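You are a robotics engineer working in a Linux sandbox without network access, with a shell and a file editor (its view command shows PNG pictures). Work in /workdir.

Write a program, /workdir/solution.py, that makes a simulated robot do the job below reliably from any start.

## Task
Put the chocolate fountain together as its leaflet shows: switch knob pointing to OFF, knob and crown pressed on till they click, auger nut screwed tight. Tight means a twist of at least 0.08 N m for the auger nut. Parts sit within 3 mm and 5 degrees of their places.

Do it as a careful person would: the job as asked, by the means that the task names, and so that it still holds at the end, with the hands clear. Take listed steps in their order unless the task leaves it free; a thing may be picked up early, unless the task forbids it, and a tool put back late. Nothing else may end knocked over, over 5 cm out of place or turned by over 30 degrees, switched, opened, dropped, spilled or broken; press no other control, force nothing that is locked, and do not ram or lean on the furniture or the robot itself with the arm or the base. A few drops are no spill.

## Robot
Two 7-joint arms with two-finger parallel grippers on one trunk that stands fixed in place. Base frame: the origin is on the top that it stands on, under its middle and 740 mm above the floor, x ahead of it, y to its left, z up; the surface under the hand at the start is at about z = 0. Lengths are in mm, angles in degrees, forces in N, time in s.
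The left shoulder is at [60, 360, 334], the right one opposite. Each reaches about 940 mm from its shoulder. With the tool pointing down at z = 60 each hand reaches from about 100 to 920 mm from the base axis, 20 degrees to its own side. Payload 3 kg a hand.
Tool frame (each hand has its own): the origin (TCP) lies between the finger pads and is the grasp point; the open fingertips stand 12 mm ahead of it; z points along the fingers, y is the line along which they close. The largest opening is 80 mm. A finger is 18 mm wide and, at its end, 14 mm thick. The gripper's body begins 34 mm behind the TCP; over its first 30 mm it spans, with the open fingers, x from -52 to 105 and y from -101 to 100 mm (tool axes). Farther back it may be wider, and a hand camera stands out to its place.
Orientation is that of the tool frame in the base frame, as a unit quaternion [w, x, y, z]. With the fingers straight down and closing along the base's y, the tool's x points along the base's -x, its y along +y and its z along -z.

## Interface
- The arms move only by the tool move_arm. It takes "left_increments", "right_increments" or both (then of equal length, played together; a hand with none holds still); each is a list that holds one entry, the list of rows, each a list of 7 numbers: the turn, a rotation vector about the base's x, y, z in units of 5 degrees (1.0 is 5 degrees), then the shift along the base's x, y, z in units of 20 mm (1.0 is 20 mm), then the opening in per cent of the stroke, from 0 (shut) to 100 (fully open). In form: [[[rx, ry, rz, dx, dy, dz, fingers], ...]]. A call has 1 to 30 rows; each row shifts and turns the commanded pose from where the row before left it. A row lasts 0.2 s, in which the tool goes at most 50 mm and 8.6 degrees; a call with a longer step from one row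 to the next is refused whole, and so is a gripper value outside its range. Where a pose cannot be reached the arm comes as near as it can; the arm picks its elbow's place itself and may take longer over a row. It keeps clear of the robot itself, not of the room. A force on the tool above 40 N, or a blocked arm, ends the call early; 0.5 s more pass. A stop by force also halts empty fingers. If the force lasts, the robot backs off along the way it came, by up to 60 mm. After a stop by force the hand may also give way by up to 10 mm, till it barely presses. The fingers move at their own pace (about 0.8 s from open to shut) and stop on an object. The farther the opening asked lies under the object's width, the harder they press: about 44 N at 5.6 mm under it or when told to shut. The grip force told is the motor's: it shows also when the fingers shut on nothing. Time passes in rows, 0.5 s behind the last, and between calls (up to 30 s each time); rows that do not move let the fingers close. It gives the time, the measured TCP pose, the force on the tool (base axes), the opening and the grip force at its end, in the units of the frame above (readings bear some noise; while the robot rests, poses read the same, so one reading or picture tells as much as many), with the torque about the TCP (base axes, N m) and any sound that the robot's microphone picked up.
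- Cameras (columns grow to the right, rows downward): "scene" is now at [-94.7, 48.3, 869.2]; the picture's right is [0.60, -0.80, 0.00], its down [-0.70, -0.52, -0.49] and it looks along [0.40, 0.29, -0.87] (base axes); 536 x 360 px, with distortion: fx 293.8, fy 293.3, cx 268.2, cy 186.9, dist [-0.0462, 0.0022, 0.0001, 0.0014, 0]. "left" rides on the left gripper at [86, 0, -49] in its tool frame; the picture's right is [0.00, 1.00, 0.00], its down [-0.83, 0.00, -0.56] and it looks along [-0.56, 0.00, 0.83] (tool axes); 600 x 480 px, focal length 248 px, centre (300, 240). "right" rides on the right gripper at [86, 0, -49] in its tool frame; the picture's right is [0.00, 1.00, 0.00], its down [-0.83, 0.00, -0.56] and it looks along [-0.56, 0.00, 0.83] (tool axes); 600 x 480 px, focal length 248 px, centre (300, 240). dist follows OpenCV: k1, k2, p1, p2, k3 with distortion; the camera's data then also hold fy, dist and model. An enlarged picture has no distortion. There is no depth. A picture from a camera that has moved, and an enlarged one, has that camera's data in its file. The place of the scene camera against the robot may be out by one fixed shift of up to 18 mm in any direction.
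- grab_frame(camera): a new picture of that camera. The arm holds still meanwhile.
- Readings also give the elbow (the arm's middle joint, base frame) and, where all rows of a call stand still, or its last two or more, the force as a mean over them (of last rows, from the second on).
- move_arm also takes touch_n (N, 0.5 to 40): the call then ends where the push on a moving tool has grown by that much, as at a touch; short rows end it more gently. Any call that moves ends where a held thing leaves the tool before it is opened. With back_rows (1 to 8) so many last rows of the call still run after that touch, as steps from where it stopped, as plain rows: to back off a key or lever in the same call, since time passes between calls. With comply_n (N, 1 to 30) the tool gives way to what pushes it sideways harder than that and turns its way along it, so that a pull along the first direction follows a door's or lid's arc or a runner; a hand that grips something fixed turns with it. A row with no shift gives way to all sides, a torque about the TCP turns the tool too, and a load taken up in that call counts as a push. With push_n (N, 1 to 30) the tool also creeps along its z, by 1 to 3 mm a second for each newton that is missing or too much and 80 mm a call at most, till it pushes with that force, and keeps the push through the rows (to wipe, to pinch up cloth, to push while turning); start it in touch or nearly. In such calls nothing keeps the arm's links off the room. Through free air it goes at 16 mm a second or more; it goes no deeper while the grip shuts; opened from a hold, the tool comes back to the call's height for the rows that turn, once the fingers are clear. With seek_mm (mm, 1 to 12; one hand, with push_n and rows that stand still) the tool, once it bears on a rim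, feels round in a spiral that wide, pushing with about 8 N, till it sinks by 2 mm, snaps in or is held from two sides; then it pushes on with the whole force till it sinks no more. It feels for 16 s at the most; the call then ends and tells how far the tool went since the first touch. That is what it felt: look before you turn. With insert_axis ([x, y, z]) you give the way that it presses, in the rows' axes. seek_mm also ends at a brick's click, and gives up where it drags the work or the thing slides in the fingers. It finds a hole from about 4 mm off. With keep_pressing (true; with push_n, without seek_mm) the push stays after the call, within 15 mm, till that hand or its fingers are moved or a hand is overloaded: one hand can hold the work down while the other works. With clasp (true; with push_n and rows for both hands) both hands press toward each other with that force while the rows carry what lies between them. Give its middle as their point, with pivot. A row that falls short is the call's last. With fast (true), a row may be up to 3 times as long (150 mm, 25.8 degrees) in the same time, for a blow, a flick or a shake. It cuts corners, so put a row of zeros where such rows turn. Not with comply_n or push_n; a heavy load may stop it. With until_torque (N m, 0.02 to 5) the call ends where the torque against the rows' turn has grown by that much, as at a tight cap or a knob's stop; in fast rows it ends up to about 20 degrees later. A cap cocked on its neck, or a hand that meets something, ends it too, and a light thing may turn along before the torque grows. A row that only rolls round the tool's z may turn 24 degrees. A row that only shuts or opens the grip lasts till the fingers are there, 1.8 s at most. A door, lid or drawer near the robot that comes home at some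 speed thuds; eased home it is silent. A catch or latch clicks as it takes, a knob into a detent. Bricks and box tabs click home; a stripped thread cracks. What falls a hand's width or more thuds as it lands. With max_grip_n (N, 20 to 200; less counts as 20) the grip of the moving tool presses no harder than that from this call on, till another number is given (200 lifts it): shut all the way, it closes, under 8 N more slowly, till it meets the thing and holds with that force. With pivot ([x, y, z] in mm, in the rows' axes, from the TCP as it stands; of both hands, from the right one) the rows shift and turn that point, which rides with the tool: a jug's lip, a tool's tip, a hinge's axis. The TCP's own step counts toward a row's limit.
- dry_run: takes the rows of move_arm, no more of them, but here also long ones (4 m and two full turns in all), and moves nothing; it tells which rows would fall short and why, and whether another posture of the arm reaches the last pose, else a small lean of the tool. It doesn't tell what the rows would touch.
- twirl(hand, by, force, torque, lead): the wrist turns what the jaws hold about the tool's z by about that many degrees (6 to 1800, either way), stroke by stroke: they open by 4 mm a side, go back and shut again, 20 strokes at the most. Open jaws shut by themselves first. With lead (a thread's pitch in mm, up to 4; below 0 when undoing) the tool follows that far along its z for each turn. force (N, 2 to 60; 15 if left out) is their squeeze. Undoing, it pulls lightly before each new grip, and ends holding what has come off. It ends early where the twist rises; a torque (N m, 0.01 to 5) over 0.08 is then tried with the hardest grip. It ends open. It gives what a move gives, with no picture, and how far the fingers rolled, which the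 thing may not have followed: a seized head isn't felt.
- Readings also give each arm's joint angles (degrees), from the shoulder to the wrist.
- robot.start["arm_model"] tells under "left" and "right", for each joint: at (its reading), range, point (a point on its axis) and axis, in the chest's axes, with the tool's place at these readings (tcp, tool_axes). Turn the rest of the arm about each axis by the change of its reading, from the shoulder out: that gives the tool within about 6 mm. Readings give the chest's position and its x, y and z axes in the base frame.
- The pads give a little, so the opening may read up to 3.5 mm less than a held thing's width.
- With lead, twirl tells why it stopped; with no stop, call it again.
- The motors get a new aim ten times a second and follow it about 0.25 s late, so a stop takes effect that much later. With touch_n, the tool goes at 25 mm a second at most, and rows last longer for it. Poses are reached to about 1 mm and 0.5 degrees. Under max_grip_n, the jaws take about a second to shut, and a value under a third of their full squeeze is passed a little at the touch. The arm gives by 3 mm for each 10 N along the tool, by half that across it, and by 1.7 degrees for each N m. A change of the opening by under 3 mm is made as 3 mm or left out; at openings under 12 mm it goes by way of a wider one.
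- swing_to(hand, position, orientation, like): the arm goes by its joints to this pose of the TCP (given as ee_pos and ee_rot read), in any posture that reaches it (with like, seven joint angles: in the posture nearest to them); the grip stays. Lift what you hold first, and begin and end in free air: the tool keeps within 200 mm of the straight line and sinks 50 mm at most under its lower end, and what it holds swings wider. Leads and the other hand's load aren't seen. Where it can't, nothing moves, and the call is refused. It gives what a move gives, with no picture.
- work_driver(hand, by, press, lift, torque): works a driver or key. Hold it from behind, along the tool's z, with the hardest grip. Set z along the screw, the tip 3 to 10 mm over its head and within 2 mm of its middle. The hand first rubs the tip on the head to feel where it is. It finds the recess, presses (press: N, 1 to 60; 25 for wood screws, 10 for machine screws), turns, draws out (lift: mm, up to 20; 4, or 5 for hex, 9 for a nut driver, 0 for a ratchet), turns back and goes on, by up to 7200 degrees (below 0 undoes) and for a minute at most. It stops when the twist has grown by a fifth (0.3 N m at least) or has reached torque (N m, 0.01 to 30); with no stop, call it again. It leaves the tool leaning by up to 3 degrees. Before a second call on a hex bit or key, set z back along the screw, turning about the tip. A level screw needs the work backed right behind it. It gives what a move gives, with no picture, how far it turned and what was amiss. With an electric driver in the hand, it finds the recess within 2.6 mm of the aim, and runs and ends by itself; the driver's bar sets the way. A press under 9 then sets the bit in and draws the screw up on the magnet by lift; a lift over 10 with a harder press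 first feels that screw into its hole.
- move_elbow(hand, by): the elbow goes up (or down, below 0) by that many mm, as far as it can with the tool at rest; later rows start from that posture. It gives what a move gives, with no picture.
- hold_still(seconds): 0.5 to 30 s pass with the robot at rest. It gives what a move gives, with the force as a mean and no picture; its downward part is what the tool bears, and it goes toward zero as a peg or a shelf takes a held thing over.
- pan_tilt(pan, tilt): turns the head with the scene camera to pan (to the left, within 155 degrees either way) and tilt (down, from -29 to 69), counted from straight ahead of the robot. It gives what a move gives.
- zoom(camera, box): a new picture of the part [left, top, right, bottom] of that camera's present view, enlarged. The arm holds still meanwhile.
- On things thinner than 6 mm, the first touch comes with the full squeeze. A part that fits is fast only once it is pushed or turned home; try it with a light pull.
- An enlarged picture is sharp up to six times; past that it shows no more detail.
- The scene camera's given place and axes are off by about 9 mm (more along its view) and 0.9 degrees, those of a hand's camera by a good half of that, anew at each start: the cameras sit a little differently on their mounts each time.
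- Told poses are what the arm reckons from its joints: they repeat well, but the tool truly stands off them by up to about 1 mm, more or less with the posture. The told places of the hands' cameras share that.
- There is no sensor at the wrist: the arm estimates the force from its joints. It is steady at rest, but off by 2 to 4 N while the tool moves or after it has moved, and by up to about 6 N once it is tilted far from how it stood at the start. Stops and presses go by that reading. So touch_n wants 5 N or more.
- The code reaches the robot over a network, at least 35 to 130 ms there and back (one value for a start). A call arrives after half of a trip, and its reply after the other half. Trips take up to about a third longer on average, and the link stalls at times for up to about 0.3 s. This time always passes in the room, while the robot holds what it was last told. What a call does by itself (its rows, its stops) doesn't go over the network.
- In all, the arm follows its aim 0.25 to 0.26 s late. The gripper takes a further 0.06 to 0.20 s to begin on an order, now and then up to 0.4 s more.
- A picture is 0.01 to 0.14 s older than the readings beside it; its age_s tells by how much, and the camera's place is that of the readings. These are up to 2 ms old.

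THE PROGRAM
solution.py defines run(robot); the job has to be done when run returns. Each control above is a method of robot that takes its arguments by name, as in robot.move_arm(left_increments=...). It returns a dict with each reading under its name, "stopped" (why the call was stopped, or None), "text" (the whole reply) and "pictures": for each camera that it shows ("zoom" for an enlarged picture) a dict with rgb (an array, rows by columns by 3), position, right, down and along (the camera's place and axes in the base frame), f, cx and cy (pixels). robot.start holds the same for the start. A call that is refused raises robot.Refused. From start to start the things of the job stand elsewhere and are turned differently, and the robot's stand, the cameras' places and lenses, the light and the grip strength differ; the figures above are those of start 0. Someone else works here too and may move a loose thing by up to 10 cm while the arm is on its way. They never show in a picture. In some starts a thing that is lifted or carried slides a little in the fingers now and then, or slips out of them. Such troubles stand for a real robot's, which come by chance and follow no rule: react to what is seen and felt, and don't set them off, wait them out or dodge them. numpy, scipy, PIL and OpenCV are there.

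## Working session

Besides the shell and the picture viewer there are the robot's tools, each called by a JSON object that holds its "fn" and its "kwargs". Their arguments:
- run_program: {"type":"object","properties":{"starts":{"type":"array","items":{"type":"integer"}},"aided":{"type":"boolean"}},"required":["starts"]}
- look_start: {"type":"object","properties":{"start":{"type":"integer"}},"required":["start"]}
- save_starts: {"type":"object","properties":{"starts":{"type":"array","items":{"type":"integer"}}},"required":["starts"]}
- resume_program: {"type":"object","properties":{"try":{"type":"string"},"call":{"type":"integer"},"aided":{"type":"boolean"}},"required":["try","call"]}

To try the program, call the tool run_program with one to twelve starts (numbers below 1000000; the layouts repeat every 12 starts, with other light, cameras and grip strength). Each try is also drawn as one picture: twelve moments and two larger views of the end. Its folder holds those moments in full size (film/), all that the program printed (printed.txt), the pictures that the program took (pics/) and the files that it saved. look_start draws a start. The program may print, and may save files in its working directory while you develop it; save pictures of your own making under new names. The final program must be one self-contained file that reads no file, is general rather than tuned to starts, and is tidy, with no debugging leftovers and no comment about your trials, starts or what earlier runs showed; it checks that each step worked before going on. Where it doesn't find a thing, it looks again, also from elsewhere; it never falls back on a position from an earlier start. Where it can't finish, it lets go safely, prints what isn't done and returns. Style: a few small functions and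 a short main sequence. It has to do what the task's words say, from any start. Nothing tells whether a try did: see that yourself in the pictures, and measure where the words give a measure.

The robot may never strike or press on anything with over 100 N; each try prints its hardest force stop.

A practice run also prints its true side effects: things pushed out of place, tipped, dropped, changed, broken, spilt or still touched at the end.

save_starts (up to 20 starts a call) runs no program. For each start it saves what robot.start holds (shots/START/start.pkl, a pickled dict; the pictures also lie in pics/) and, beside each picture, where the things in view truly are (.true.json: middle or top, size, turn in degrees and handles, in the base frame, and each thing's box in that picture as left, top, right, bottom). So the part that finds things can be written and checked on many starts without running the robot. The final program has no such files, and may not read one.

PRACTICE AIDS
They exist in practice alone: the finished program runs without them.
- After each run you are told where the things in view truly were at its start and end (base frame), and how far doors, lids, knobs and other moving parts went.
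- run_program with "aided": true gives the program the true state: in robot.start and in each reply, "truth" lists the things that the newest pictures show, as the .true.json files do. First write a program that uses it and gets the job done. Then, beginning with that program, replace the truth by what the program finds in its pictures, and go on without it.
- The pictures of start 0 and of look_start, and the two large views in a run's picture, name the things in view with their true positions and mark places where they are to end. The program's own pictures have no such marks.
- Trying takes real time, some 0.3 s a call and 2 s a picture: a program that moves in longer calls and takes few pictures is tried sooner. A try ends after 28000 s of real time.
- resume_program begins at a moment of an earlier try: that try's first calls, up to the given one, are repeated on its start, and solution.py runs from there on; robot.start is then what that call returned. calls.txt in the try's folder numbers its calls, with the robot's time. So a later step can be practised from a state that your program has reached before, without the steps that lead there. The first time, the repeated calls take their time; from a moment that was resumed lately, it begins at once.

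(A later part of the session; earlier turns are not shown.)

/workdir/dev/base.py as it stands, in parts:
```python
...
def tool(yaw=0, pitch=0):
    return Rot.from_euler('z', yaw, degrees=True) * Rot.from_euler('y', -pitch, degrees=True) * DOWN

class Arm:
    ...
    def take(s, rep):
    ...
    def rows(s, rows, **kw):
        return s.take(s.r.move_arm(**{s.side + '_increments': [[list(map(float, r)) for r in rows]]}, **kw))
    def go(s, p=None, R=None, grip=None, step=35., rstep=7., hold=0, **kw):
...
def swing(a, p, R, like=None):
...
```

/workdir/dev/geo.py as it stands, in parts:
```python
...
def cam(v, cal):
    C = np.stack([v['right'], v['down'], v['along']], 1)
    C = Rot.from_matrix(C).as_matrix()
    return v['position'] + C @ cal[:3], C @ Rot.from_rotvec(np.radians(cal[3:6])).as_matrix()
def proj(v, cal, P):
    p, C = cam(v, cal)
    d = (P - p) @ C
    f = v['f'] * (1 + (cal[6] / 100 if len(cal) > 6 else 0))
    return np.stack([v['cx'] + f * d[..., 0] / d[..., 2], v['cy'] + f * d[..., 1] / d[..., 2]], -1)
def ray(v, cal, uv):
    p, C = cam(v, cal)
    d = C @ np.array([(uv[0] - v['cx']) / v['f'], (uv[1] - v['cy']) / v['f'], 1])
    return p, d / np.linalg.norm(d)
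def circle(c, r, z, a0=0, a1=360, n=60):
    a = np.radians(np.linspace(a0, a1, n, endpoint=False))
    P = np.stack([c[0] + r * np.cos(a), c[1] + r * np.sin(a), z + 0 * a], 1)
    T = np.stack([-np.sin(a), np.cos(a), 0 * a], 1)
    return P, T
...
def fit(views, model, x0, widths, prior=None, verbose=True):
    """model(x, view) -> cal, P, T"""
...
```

View /workdir/v/m.png

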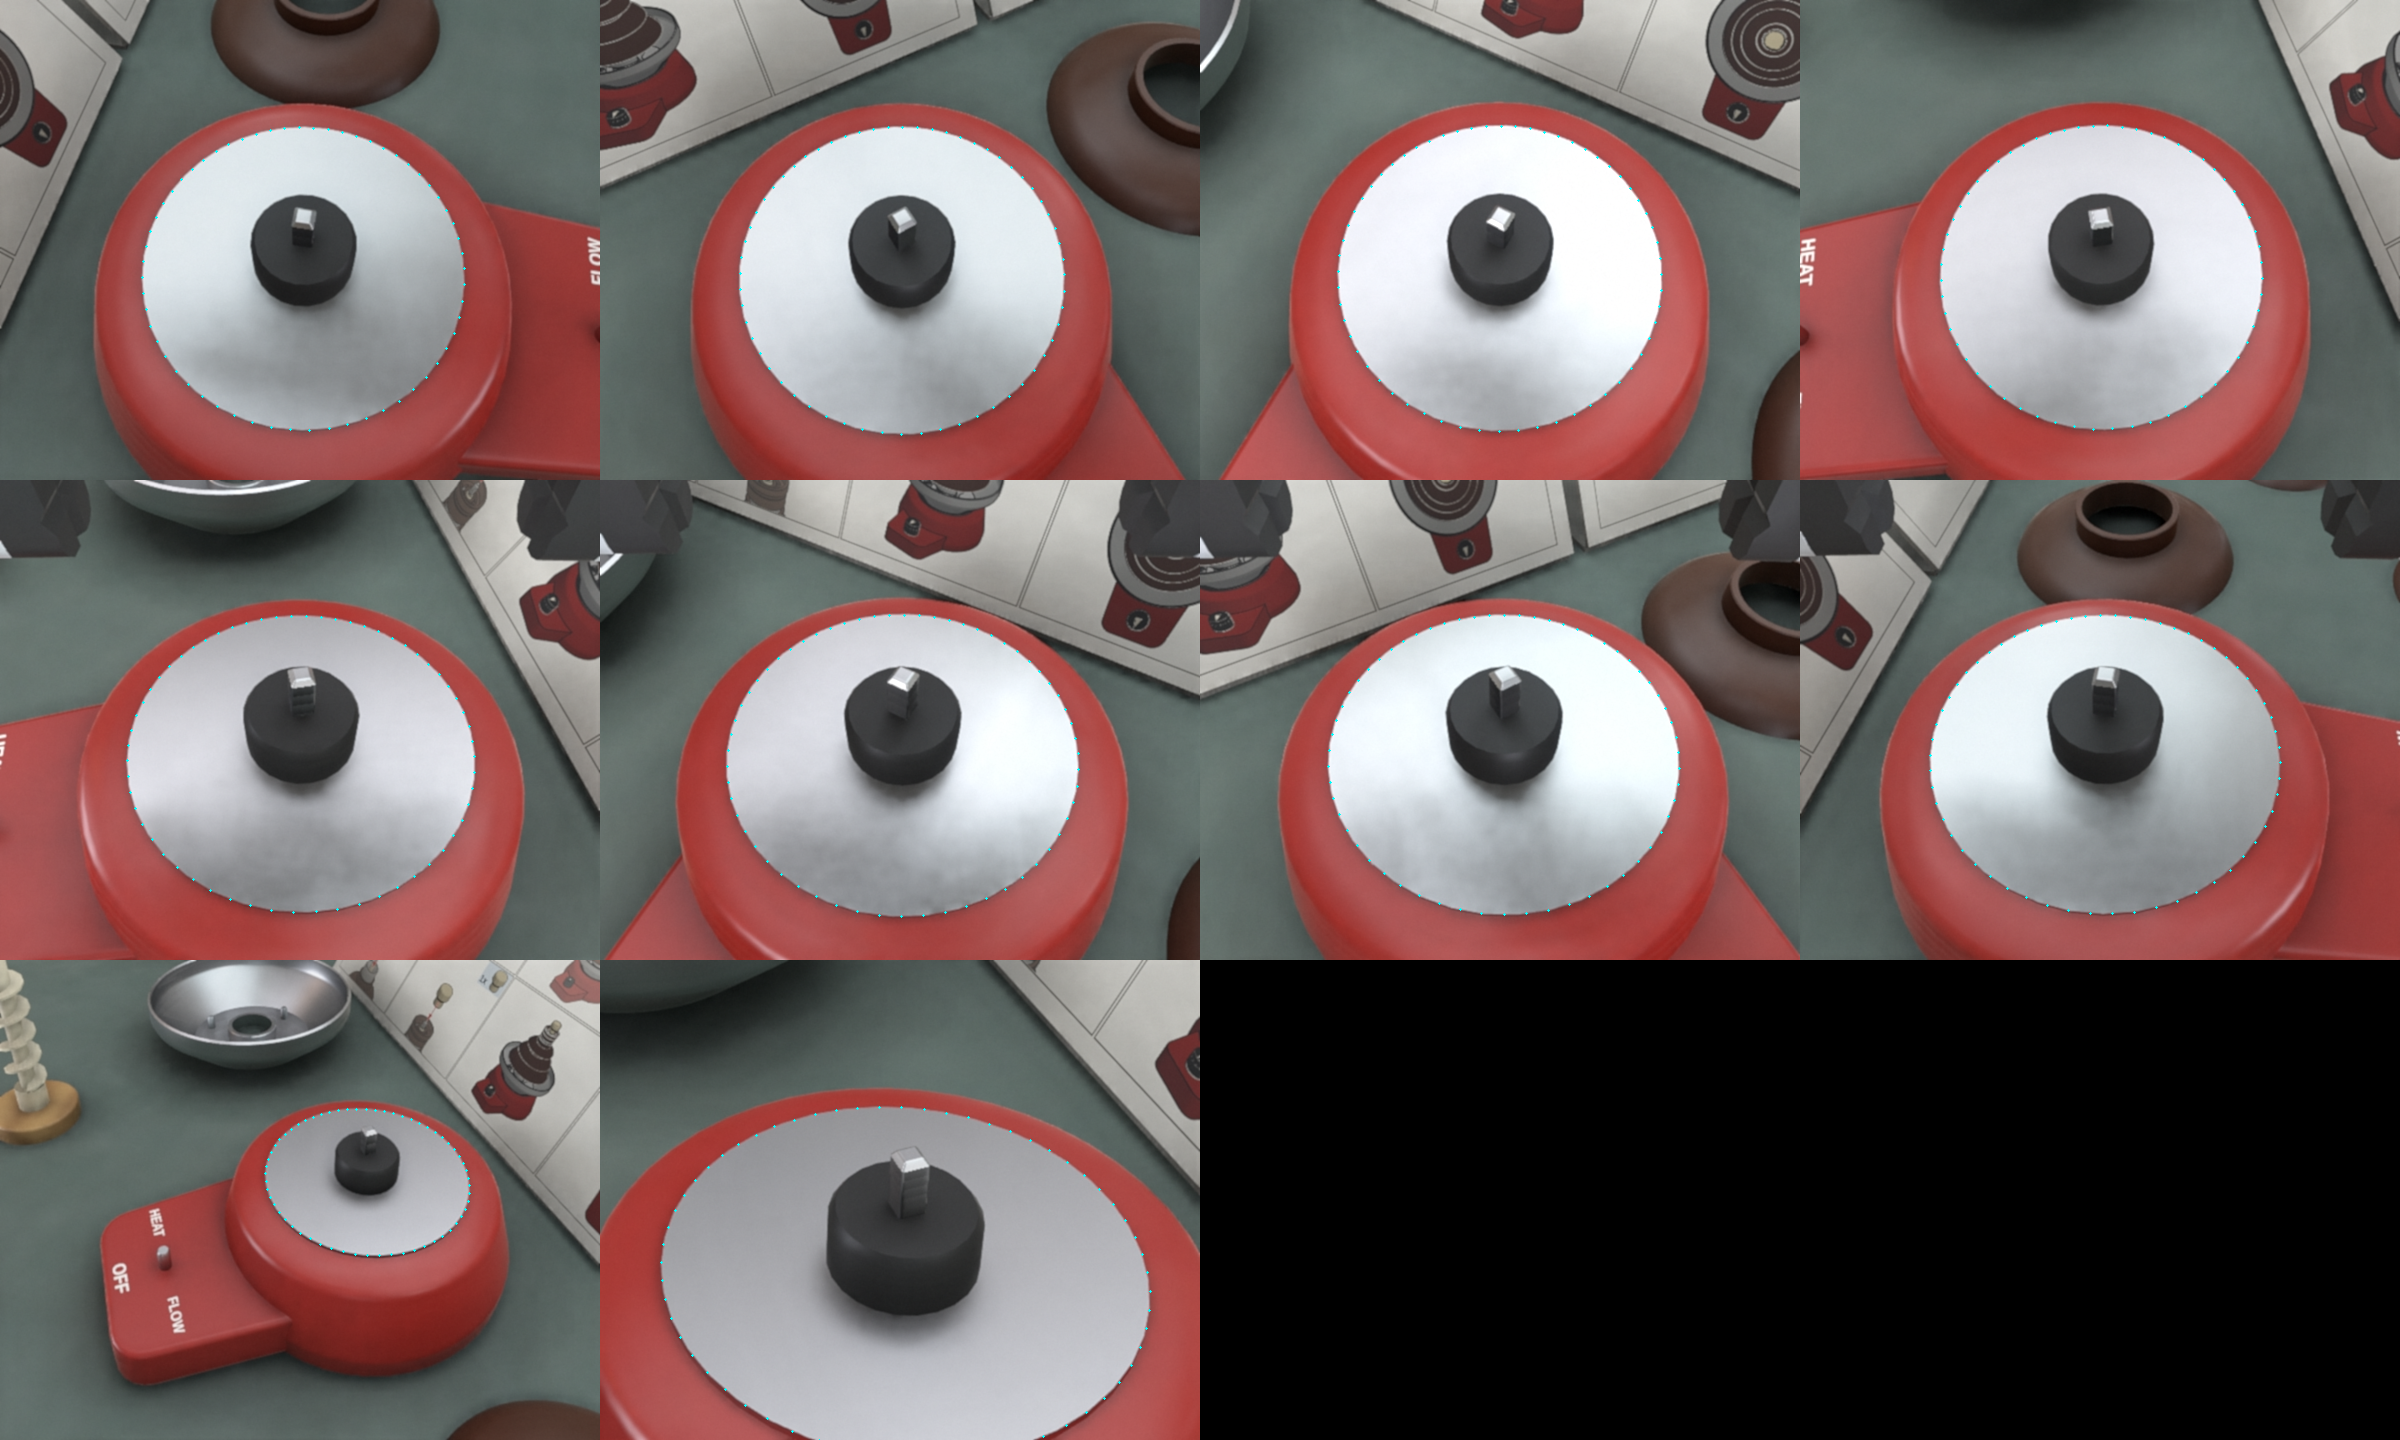

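```bash
cd /workdir; cat >> dev/geo.py <<'E'
import json, glob
def load(png):
    j = json.load(open(png[:-3] + 'json')); v = {k: np.array(x) if isinstance(x, list) else x for k, x in j.items()}
    v['rgb'] = cv2.imread(png)[..., ::-1].copy(); return v
def section(v, cal, c, r, z0, z1, s=8, step=5):
    p, C = cam(v, cal); d = np.array(c[:2]) - p[:2]; d /= np.linalg.norm(d); e = np.array([d[1], -d[0], 0])
    rr, zz = np.meshgrid((np.arange(2 * r * s) + .5) / s - r, z1 - (np.arange((z1 - z0) * s) + .5) / s)
    P = np.r_[c[:2], 0] + rr[..., None] * e + zz[..., None] * [0, 0, 1]
    uv = (proj(v, cal, P) - .5).astype(np.float32)
    im = cv2.remap(v['rgb'], uv[..., 0], uv[..., 1], cv2.INTER_CUBIC); o = im.copy()
    for k in range(-200, 400, step):
        if z0 <= k <= z1: y = int((z1 - k) * s); cv2.line(o, (0, y), (im.shape[1], y), (0, 255, 255), 1)
        if -r <= k <= r: x = int((k + r) * s); cv2.line(o, (x, 0), (x, im.shape[0]), (0, 255, 255), 1)
    im = cv2.addWeighted(im, .75, o, .25, 0)
    for k in range(-200, 400, step * 2):
        if z0 <= k <= z1: cv2.putText(im, str(k), (2, int((z1 - k) * s) - 2), 0, .45, (255, 255, 0), 1)
        if -r <= k <= r: cv2.putText(im, str(k), (int((k + r) * s) + 2, 14), 0, .45, (255, 255, 0), 1)
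    return im
def pack(ims, name, W=1900):
    x = y = h = 0; pos = []
    for i in ims:
        if x + i.shape[1] > W: x = 0; y += h; h = 0
        pos.append((x, y)); x += i.shape[1] + 4; h = max(h, i.shape[0] + 4)
    o = np.zeros((y + h, W, 3), np.uint8)
    for i, (x, y) in zip(ims, pos): o[y:y + i.shape[0], x:x + i.shape[1]] = i
    cv2.imwrite(name, o[..., ::-1])
def tri(obs, cal):
    A = np.zeros((3, 3)); b = np.zeros(3)
    for v, uv in obs:
        p, d = ray(v, cal, uv); M = np.eye(3) - np.outer(d, d); A += M; b += M @ p
    return np.linalg.solve(A, b)
def onz(v, cal, uv, z):
    p, d = ray(v, cal, uv); return p + d * (z - p[2]) / d[2]
CAL2 = np.array([0.64, 2.77, 8.06, 0.19, 0.09, -0.39])
E
cat > dev/g2.py <<'E'
import sys; sys.path.insert(0,'dev')
from geo import *
L = pickle.load(open('runs/007_start2/geo1.pkl','rb'))
M = [load(f) for f in sorted(glob.glob('runs/005_start2/pics/*zoom.png'))]
cal=CAL2
def fc(V,c,r,z,w=[8,4,2],a=(0,360),fix=[0,0,0,0]):
    def m(x,v):
        p,_=cam(v,cal); az=np.degrees(np.arctan2(p[1]-x[1],p[0]-x[0]))
        return (cal,*circle(x[:2],x[2],x[3],az+a[0],az+a[1]))
    x=fit(V,m,[*c,r,z],w,prior=np.array(fix)*100.+1e-3,verbose=False); print(x); return x
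fl=lambda u,v,k=0:(600-u,480-v)
print('switch',tri([(M[2],fl(264,304)),(M[3],fl(279,324)),(M[4],fl(317,328)),(L[17],fl(277,258))],cal))
print('drive',tri([(M[0],fl(301,212)),(M[1],fl(305,210)),(L[16],fl(309,197))],cal))
print('augertop',tri([(M[9],fl(302,136)),(M[10],fl(300,136)),(M[11],fl(309,201)),(L[11],fl(307,92))],cal))
print('pins',tri([(M[5],fl(244,132)),(M[6],fl(385,144)),(L[14],fl(405,139))],cal),tri([(M[5],fl(460,249)),(M[6],fl(377,373)),(L[14],fl(396,371))],cal),tri([(M[5],fl(203,356)),(M[6],fl(152,227)),(L[14],fl(108,224))],cal))
print('basin hole'); b=fc([M[5],M[6],L[14],L[13]],[385,690],15.5,13)
print('basin floor'); fc([M[5],M[6],L[14],L[13]],[385,690],45,3)
print('tower top'); t=fc([M[7],M[8]],[367,831],14,130)
print('tower top'); t2=fc([L[8]],[354,914],14,130,w=[20,10,5,3],fix=[0,0,0,1])
print('feet',[onz(M[7],cal,fl(301,449),z) for z in (8,10,12)],tri([(M[7],fl(301,449)),(M[8],fl(194,380))],cal),tri([(M[7],fl(417,297)),(M[8],fl(386,413))],cal))
print('large'); l=fc([M[12],L[18]],[400,310],23,26); fc([M[12],L[18]],[400,310],60,1,a=(-90,90))
print('small'); s=fc([M[13],L[19]],[310,195],17,24); fc([M[13],L[19]],[310,195],38,1,a=(-90,90))
pack([section(L[8],cal,t2,35,45,140),section(L[11],cal,[219,636],20,90,150,12),section(L[12],cal,[219,636],30,0,60,10),section(L[16],cal,[384.4,466.6],25,40,85,10),
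 section(L[14],cal,b,45,-10,30,10),section(L[17],cal,[284.5,464.8],15,20,45,14),section(L[18],cal,l,65,-5,35,7),section(L[19],cal,s,42,-5,35,8),section(M[14],cal,[449,161],25,-10,30,10)],'v/m.png')
E
python3 dev/g2.py
```

```text
switch [282.35 465.43  37.42]
drive [384.46 466.68  79.67]
augertop [219.59 636.47 146.38]
pins [366.3  699.67  61.15] [368.53 681.85  -1.5 ] [384.89 717.83  33.41]
basin hole
[385.61 690.05  16.43  12.22]
basin floor
[385.57 690.02  47.16   3.23]
tower top
[363.21 826.72  13.48 130.24]
tower top
[351.76 906.42  13.38 130.  ]
feet [array([327.28, 830.85,   8.  ]), array([326.98, 830.86,  10.  ]), array([326.67, 830.88,  12.  ])] [326.54 830.93  13.46] [374.58 791.61  13.22]
large
[400.17 309.8   23.41  26.39]
[400.27 309.83  59.96   0.35]
small
[310.29 195.06  16.47  24.49]
[310.46 195.1   38.08   0.61]
```

View /workdir/v/m.png

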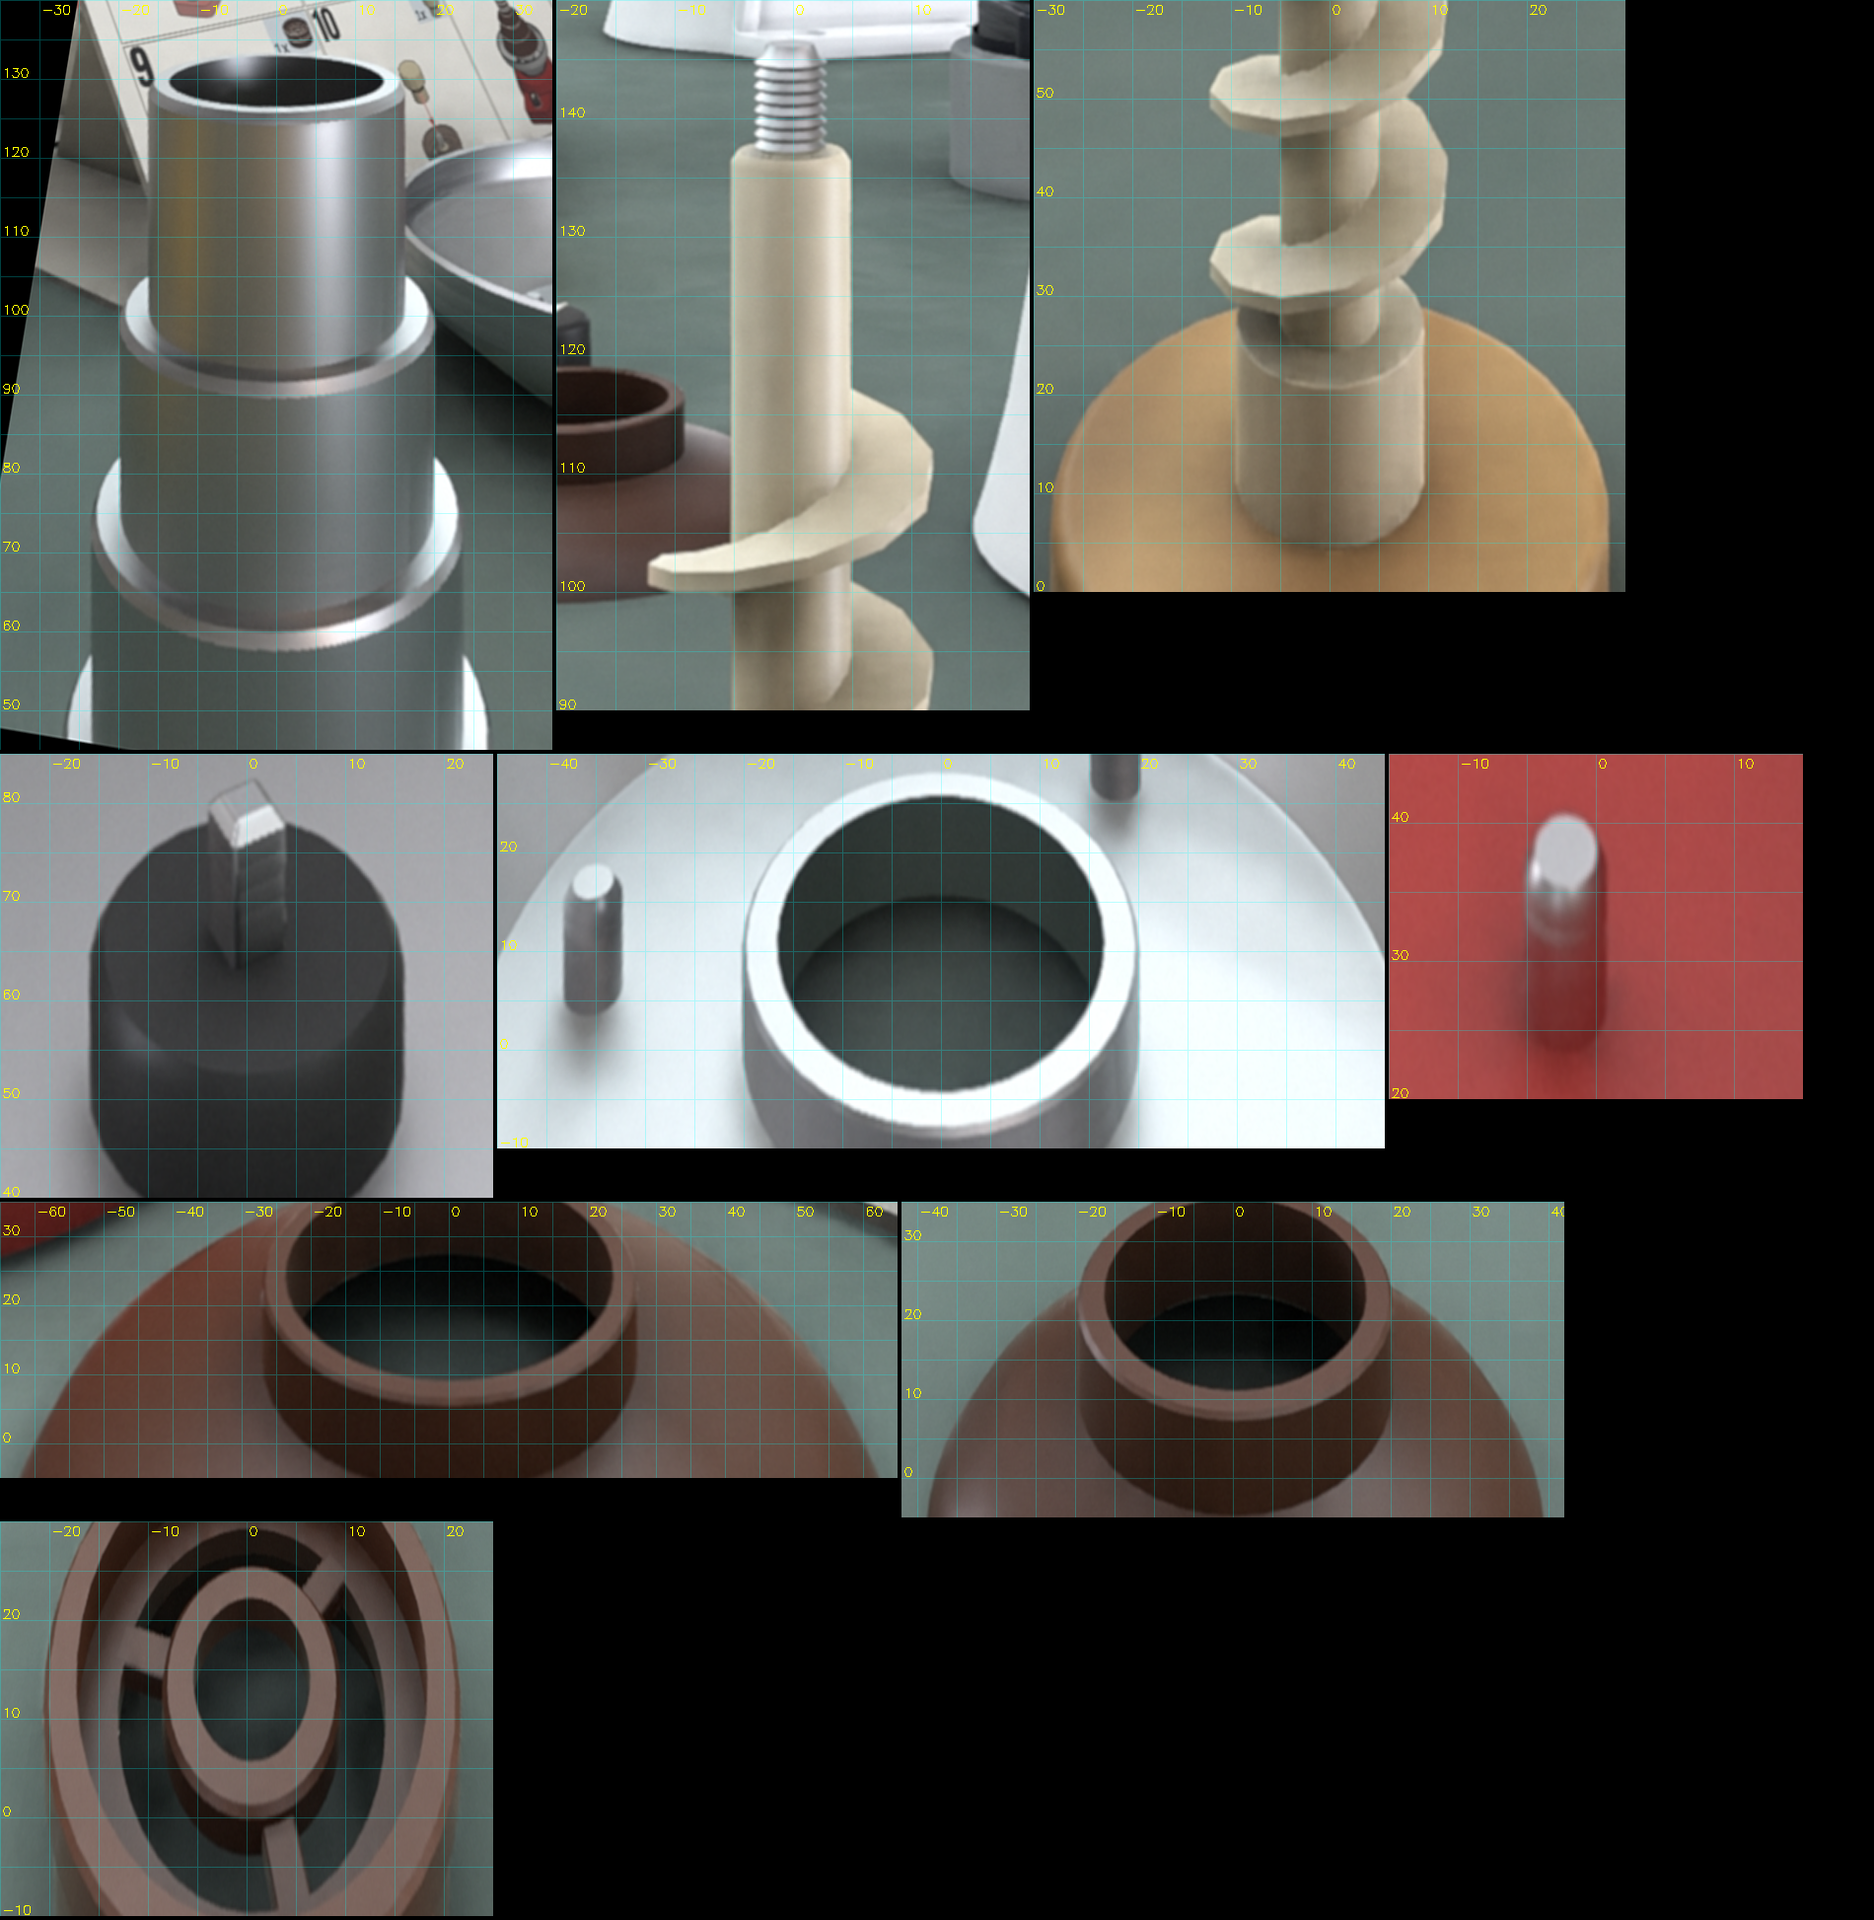

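```bash
cd /workdir
cat > dev/e6.py <<'E'
import time
def run(robot):
    a = Arm(robot)
    def show(tag):
        rv = np.degrees((a.R * tool(0).inv()).as_rotvec())
        print(tag, a.rep['t'], np.round(a.p, 1).tolist(), np.round(rv, 2).tolist(), a.f.tolist())
    t0 = time.time()
    swing(a, [380, 600, 250], tool(0)); show('swing')
    for i in range(3): a.take(robot.hold_still(seconds=0.5)); show('hold')
    for i in range(3): a.rows([[0]*6+[100]]); show('zero')
    for i in range(5): a.rows([[0,0,0,.3/20,0,0,100]]); show('+0.3x')
    for i in range(2): a.take(robot.hold_still(seconds=0.5)); show('hold')
    for tgt in ([400, 640, 200], [360, 580, 150]):
        a.go(tgt, tool(0)); show('go')
        for i in range(2): a.take(robot.hold_still(seconds=0.5)); show('hold')
        for i in range(4): a.go(tgt, tool(0), hold=1); show('fix')
        a.go(np.array(tgt) - [0, 0, 20], tool(0), step=2); show('down20')
        a.take(robot.hold_still(seconds=1)); show('hold')
    print('wall', time.time() - t0)
    a.go([300, 570, 60], tool(0), grip=0); a.go([300, 570, 20], tool(0)); show('low')
    rep = a.go([300, 570, 5], tool(0), step=1, touch_n=6); show('touch'); print(rep['stopped'], rep['text'][-300:])
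    for i in range(3): a.rows([[0]*6+[0]]*2); show('zero')
    for i in range(3): a.rows([[0,0,0,0,0,-1/20,0]]+[[0]*6+[0]]*2); show('-1z')
    for i in range(2): a.take(robot.hold_still(seconds=1)); show('hold')
    rep = a.rows([[0]*6+[0]]*10, push_n=20); show('push'); print(rep['stopped'], rep['text'])
    a.take(robot.hold_still(seconds=1)); show('hold')
    a.go([300, 570, 60], tool(0)); show('up')
    print('wall', time.time() - t0)
E
cat dev/base.py dev/e6.py > solution.py
```

```text
(no output)
```

{"fn": "run_program", "kwargs": {"starts": [2]}}

```text
start 2: the program ran to its end; ended at 54 s after 46 calls; force stops 0; side effects: none; picture: runs/008_start2/film.png
truly, at the start (base frame, mm): fountain base middle [357.0, 466.0, 40.0], turned -89.0 degrees; steel basin middle [385.0, 690.0, 22.0], turned -65.0 degrees; auger middle [219.0, 636.0, 79.0], turned -93.0 degrees; tower middle [367.0, 831.0, 65.0], turned -39.0 degrees; large tier middle [400.0, 310.0, 13.0], turned -90.0 degrees; medium tier middle [208.0, 315.0, 13.0], turned -103.0 degrees; small tier middle [310.0, 195.0, 12.0], turned -90.0 degrees; switch knob middle [208.0, 216.0, 9.0], turned -46.0 degrees; crown middle [449.0, 161.0, 9.0], turned -75.0 degrees; thumb nut middle [309.0, -76.0, 123.0], turned -90.0 degrees; pump leaflet middle [589.0, 140.0, 133.0], turned -90.0 degrees; thumb nut middle [265.0, 1.0, 123.0], turned -90.0 degrees; clamp ring middle [265.0, -39.0, 116.0], turned -90.0 degrees; pump housing middle [265.0, -67.0, 97.0], turned -90.0 degrees; fountain leaflet middle [589.0, 570.0, 133.0], turned -90.0 degrees; thumb nut middle [221.0, -76.0, 123.0], turned -90.0 degrees
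truly, at the end (base frame, mm): fountain base middle [357.0, 466.0, 40.0], turned -89.0 degrees; steel basin middle [385.0, 690.0, 22.0], turned -65.0 degrees; auger middle [219.0, 636.0, 79.0], turned -93.0 degrees; tower middle [367.0, 831.0, 65.0], turned -39.0 degrees; large tier middle [400.0, 310.0, 13.0], turned -90.0 degrees; medium tier middle [208.0, 315.0, 13.0], turned -103.0 degrees; small tier middle [310.0, 195.0, 12.0], turned -90.0 degrees; switch knob middle [208.0, 216.0, 9.0], turned -46.0 degrees; crown middle [449.0, 161.0, 9.0], turned -75.0 degrees; drying stand middle [219.0, 636.0, 12.0], turned -113.0 degrees; fountain leaflet middle [589.0, 570.0, 133.0], turned -90.0 degrees; thumb nut middle [309.0, -76.0, 123.0], turned -90.0 degrees; pump leaflet middle [589.0, 140.0, 133.0], turned -90.0 degrees; thumb nut middle [265.0, 1.0, 123.0], turned -90.0 degrees; clamp ring middle [265.0, -39.0, 116.0], turned -90.0 degrees; pump housing middle [265.0, -67.0, 97.0], turned -90.0 degrees
0.1 [360.0, 580.3, 149.7] [0.0, 0.0, 0.0] [-2.1, 0.1, 3.5]
fix 31.0 [360.0, 580.3, 149.7] [0.0, 0.0, 0.0] [-1.9, 0.2, 3.6]
down20 33.5 [359.7, 580.0, 130.0] [0.0, 0.0, 0.0] [0.1, -0.3, 2.7]
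hold 35.1 [359.7, 580.0, 130.1] [0.0, 0.0, 0.0] [0.1, -0.4, 2.5]
wall 29.290760278701782
low 37.2 [300.1, 570.1, 19.3] [-0.11, 0.11, 0.0] [-0.8, -1.6, 1.9]
touch 39.8 [300.3, 570.1, 12.1] [-0.11, 0.11, 0.0] [-1.4, -1.8, 0.8]
stopped in row 11 (left hand): the force on the tool changed by as much as was asked; the commanded pose now lies on the row's line, as far along as the tool got , -220.0]
chest position: [-0.1, -0.0, 334.0]
chest axes: [[1.0, 0.0, 0.0], [0.0, 1.0, 0.0], [0.0, 0.0, 1.0]]
head pan, tilt: [31.8, 53.2]
stopped in row 11 (left hand): the force on the tool changed by as much as was asked; the commanded pose now lies on the row's line, as far along as the tool got
zero 40.8 [300.2, 570.0, 12.1] [0.23, -0.34, 0.0] [0.7, -1.5, 2.1]
zero 41.7 [300.2, 570.0, 12.1] [0.23, -0.34, 0.0] [0.5, -1.5, 2.0]
zero 42.7 [300.2, 570.0, 12.1] [0.23, -0.34, 0.0] [0.4, -1.4, 2.0]
-1z 43.8 [300.2, 570.0, 12.1] [0.11, -0.34, 0.0] [0.2, -1.9, 4.7]
-1z 45.0 [300.2, 570.0, 12.1] [0.11, -0.34, 0.0] [-0.5, -2.5, 8.1]
-1z 46.1 [300.2, 570.0, 12.1] [0.11, -0.23, 0.0] [-1.0, -2.7, 11.0]
hold 47.7 [300.2, 570.1, 12.1] [0.11, -0.23, 0.0] [-0.9, -2.8, 11.1]
hold 49.2 [300.2, 570.1, 12.1] [0.11, -0.23, 0.0] [-1.0, -2.9, 11.0]
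push 51.8 [300.3, 570.1, 12.0] [0.11, 0.0, 0.0] [-2.5, -4.2, 20.1]
None t: 51.8
left_ee_pos: [300.3, 570.1, 12.0]
left_ee_rot: [0.0, 0.0, 1.0, 0.001]
left_wrist_force: [-2.5, -4.2, 20.1]
left_mean force: [-2.57, -4.18, 19.55]
left_torque: [0.09, 0.25, 0.03]
left_finger_gap: 0.0
left_grip_force: 28.9
left_joint angles: [-41.0, 18.3, 1.1, 166.0, 4.8, -4.4, -44.8]
left_elbow: [195.1, 474.8, 607.8]
right_ee_pos: [484.8, 12.3, 341.5]
right_ee_rot: [0.0, 0.0, 1.0, 0.0]
right_wrist_force: [0.1, 0.5, 0.3]
right_mean force: [0.09, 0.47, 0.39]
right_torque: [-0.05, 0.04, -0.06]
right_finger_gap: 79.9
right_grip_force: 0.1
right_joint angles: [36.3, 2.6, 5.0, 113.9, -0.3, 63.5, 41.4]
right_elbow: [133.1, -297.0, 646.1]
left joints allow a turn about the tool's z of: [230.0, -220.0]
chest position: [-0.1, -0.1, 334.0]
chest axes: [[1.0, 0.0, 0.0002], [0.0, 1.0, 0.0003], [-0.0002, -0.0003, 1.0]]
head pan, tilt: [31.8, 53.2]
hold 53.3 [300.3, 570.1, 12.0] [0.11, 0.0, 0.0] [-2.6, -4.0, 20.1]
up 54.2 [300.1, 570.2, 54.5] [0.11, -0.23, -0.11] [-0.3, 1.6, 0.9]
wall 48.19894862174988
```

```bash
cd /workdir; cat $(ls -d runs/* | tail -1)/printed.txt
```

```text
swing 1.4 [379.8, 600.4, 249.5] [-0.23, 0.11, 0.0] [0.1, 0.9, 1.8]
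hold 2.4 [379.8, 600.2, 249.8] [0.0, 0.0, 0.0] [0.0, 0.8, 1.9]
hold 3.5 [379.8, 600.2, 249.7] [0.0, 0.0, 0.0] [0.2, 0.8, 1.8]
hold 4.5 [379.8, 600.2, 249.7] [0.0, 0.0, 0.0] [0.2, 0.8, 2.1]
zero 5.2 [379.8, 600.2, 249.7] [0.0, 0.0, 0.0] [0.0, 0.8, 1.9]
zero 6.0 [379.8, 600.2, 249.7] [0.0, 0.0, 0.0] [0.2, 1.0, 1.9]
zero 6.7 [379.8, 600.2, 249.7] [0.0, 0.0, 0.0] [0.0, 1.1, 1.8]
+0.3x 7.5 [379.8, 600.1, 249.7] [0.0, 0.0, 0.0] [0.3, 0.6, 2.1]
+0.3x 8.2 [380.6, 600.4, 249.7] [0.0, 0.0, 0.0] [0.1, 1.4, 1.9]
+0.3x 9.0 [380.6, 600.4, 249.6] [0.0, 0.0, 0.0] [0.1, 1.5, 1.8]
+0.3x 9.7 [381.1, 599.7, 249.6] [0.0, 0.0, 0.0] [0.2, 0.4, 1.9]
+0.3x 10.5 [381.1, 599.7, 249.6] [0.0, 0.0, 0.0] [-0.1, 0.4, 2.0]
hold 11.5 [381.1, 599.7, 249.6] [0.0, 0.0, 0.0] [0.0, 0.5, 1.8]
hold 12.6 [381.1, 599.7, 249.6] [0.0, 0.0, 0.0] [0.1, 0.5, 2.2]
go 13.6 [400.1, 640.3, 200.2] [-0.23, 0.11, 0.0] [0.6, 1.0, 2.2]
hold 14.6 [400.0, 640.4, 200.5] [0.0, 0.0, 0.0] [0.4, 1.0, 2.2]
hold 15.7 [400.0, 640.4, 200.5] [0.0, 0.0, 0.0] [0.6, 1.0, 2.1]
fix 16.6 [400.0, 640.4, 200.5] [0.0, 0.0, 0.0] [0.6, 1.1, 2.0]
fix 17.5 [400.5, 639.3, 199.3] [0.0, 0.0, 0.0] [-0.8, 0.7, 2.0]
fix 18.5 [400.2, 640.0, 200.4] [0.0, 0.0, 0.0] [0.6, 0.4, 2.1]
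fix 19.4 [400.2, 640.0, 200.3] [0.0, 0.0, 0.0] [0.6, 0.2, 2.1]
down20 22.2 [400.0, 640.0, 180.2] [0.0, 0.0, 0.0] [-1.3, 0.2, 1.6]
hold 23.7 [400.0, 640.0, 180.2] [0.0, 0.0, 0.0] [-1.1, 0.1, 1.6]
go 24.9 [359.4, 580.2, 149.6] [0.11, -0.11, 0.0] [-1.1, 1.9, 0.9]
hold 25.9 [359.6, 580.4, 149.3] [0.0, 0.0, 0.0] [-1.0, 1.7, 1.9]
hold 27.2 [359.6, 580.4, 149.4] [0.0, 0.0, 0.0] [-0.7, 1.6, 1.9]
fix 28.1 [360.2, 579.8, 150.2] [0.0, 0.0, 0.0] [-1.7, 0.1, 1.5]
fix 29.1 [360.2, 579.8, 150.2] [0.0, 0.0, 0.0] [-1.9, 0.3, 1.6]
fix 30.1 [360.0, 580.3, 149.7] [0.0, 0.0, 0.0] [-2.1, 0.1, 3.5]
fix 31.0 [360.0, 580.3, 149.7] [0.0, 0.0, 0.0] [-1.9, 0.2, 3.6]
down20 33.5 [359.7, 580.0, 130.0] [0.0, 0.0, 0.0] [0.1, -0.3, 2.7]
hold 35.1 [359.7, 580.0, 130.1] [0.0, 0.0, 0.0] [0.1, -0.4, 2.5]
wall 29.290760278701782
low 37.2 [300.1, 570.1, 19.3] [-0.11, 0.11, 0.0] [-0.8, -1.6, 1.9]
touch 39.8 [300.3, 570.1, 12.1] [-0.11, 0.11, 0.0] [-1.4, -1.8, 0.8]
stopped in row 11 (left hand): the force on the tool changed by as much as was asked; the commanded pose now lies on the row's line, as far along as the tool got , -220.0]
chest position: [-0.1, -0.0, 334.0]
chest axes: [[1.0, 0.0, 0.0], [0.0, 1.0, 0.0], [0.0, 0.0, 1.0]]
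head pan, tilt: [31.8, 53.2]
stopped in row 11 (left hand): the force on the tool changed by as much as was asked; the commanded pose now lies on the row's line, as far along as the tool got
zero 40.8 [300.2, 570.0, 12.1] [0.23, -0.34, 0.0] [0.7, -1.5, 2.1]
zero 41.7 [300.2, 570.0, 12.1] [0.23, -0.34, 0.0] [0.5, -1.5, 2.0]
zero 42.7 [300.2, 570.0, 12.1] [0.23, -0.34, 0.0] [0.4, -1.4, 2.0]
-1z 43.8 [300.2, 570.0, 12.1] [0.11, -0.34, 0.0] [0.2, -1.9, 4.7]
-1z 45.0 [300.2, 570.0, 12.1] [0.11, -0.34, 0.0] [-0.5, -2.5, 8.1]
-1z 46.1 [300.2, 570.0, 12.1] [0.11, -0.23, 0.0] [-1.0, -2.7, 11.0]
hold 47.7 [300.2, 570.1, 12.1] [0.11, -0.23, 0.0] [-0.9, -2.8, 11.1]
hold 49.2 [300.2, 570.1, 12.1] [0.11, -0.23, 0.0] [-1.0, -2.9, 11.0]
push 51.8 [300.3, 570.1, 12.0] [0.11, 0.0, 0.0] [-2.5, -4.2, 20.1]
None t: 51.8
left_ee_pos: [300.3, 570.1, 12.0]
left_ee_rot: [0.0, 0.0, 1.0, 0.001]
left_wrist_force: [-2.5, -4.2, 20.1]
left_mean force: [-2.57, -4.18, 19.55]
left_torque: [0.09, 0.25, 0.03]
left_finger_gap: 0.0
left_grip_force: 28.9
left_joint angles: [-41.0, 18.3, 1.1, 166.0, 4.8, -4.4, -44.8]
left_elbow: [195.1, 474.8, 607.8]
right_ee_pos: [484.8, 12.3, 341.5]
right_ee_rot: [0.0, 0.0, 1.0, 0.0]
right_wrist_force: [0.1, 0.5, 0.3]
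right_mean force: [0.09, 0.47, 0.39]
right_torque: [-0.05, 0.04, -0.06]
right_finger_gap: 79.9
right_grip_force: 0.1
right_joint angles: [36.3, 2.6, 5.0, 113.9, -0.3, 63.5, 41.4]
right_elbow: [133.1, -297.0, 646.1]
left joints allow a turn about the tool's z of: [230.0, -220.0]
chest position: [-0.1, -0.1, 334.0]
chest axes: [[1.0, 0.0, 0.0002], [0.0, 1.0, 0.0003], [-0.0002, -0.0003, 1.0]]
head pan, tilt: [31.8, 53.2]
hold 53.3 [300.3, 570.1, 12.0] [0.11, 0.0, 0.0] [-2.6, -4.0, 20.1]
up 54.2 [300.1, 570.2, 54.5] [0.11, -0.23, -0.11] [-0.3, 1.6, 0.9]
wall 48.19894862174988
```

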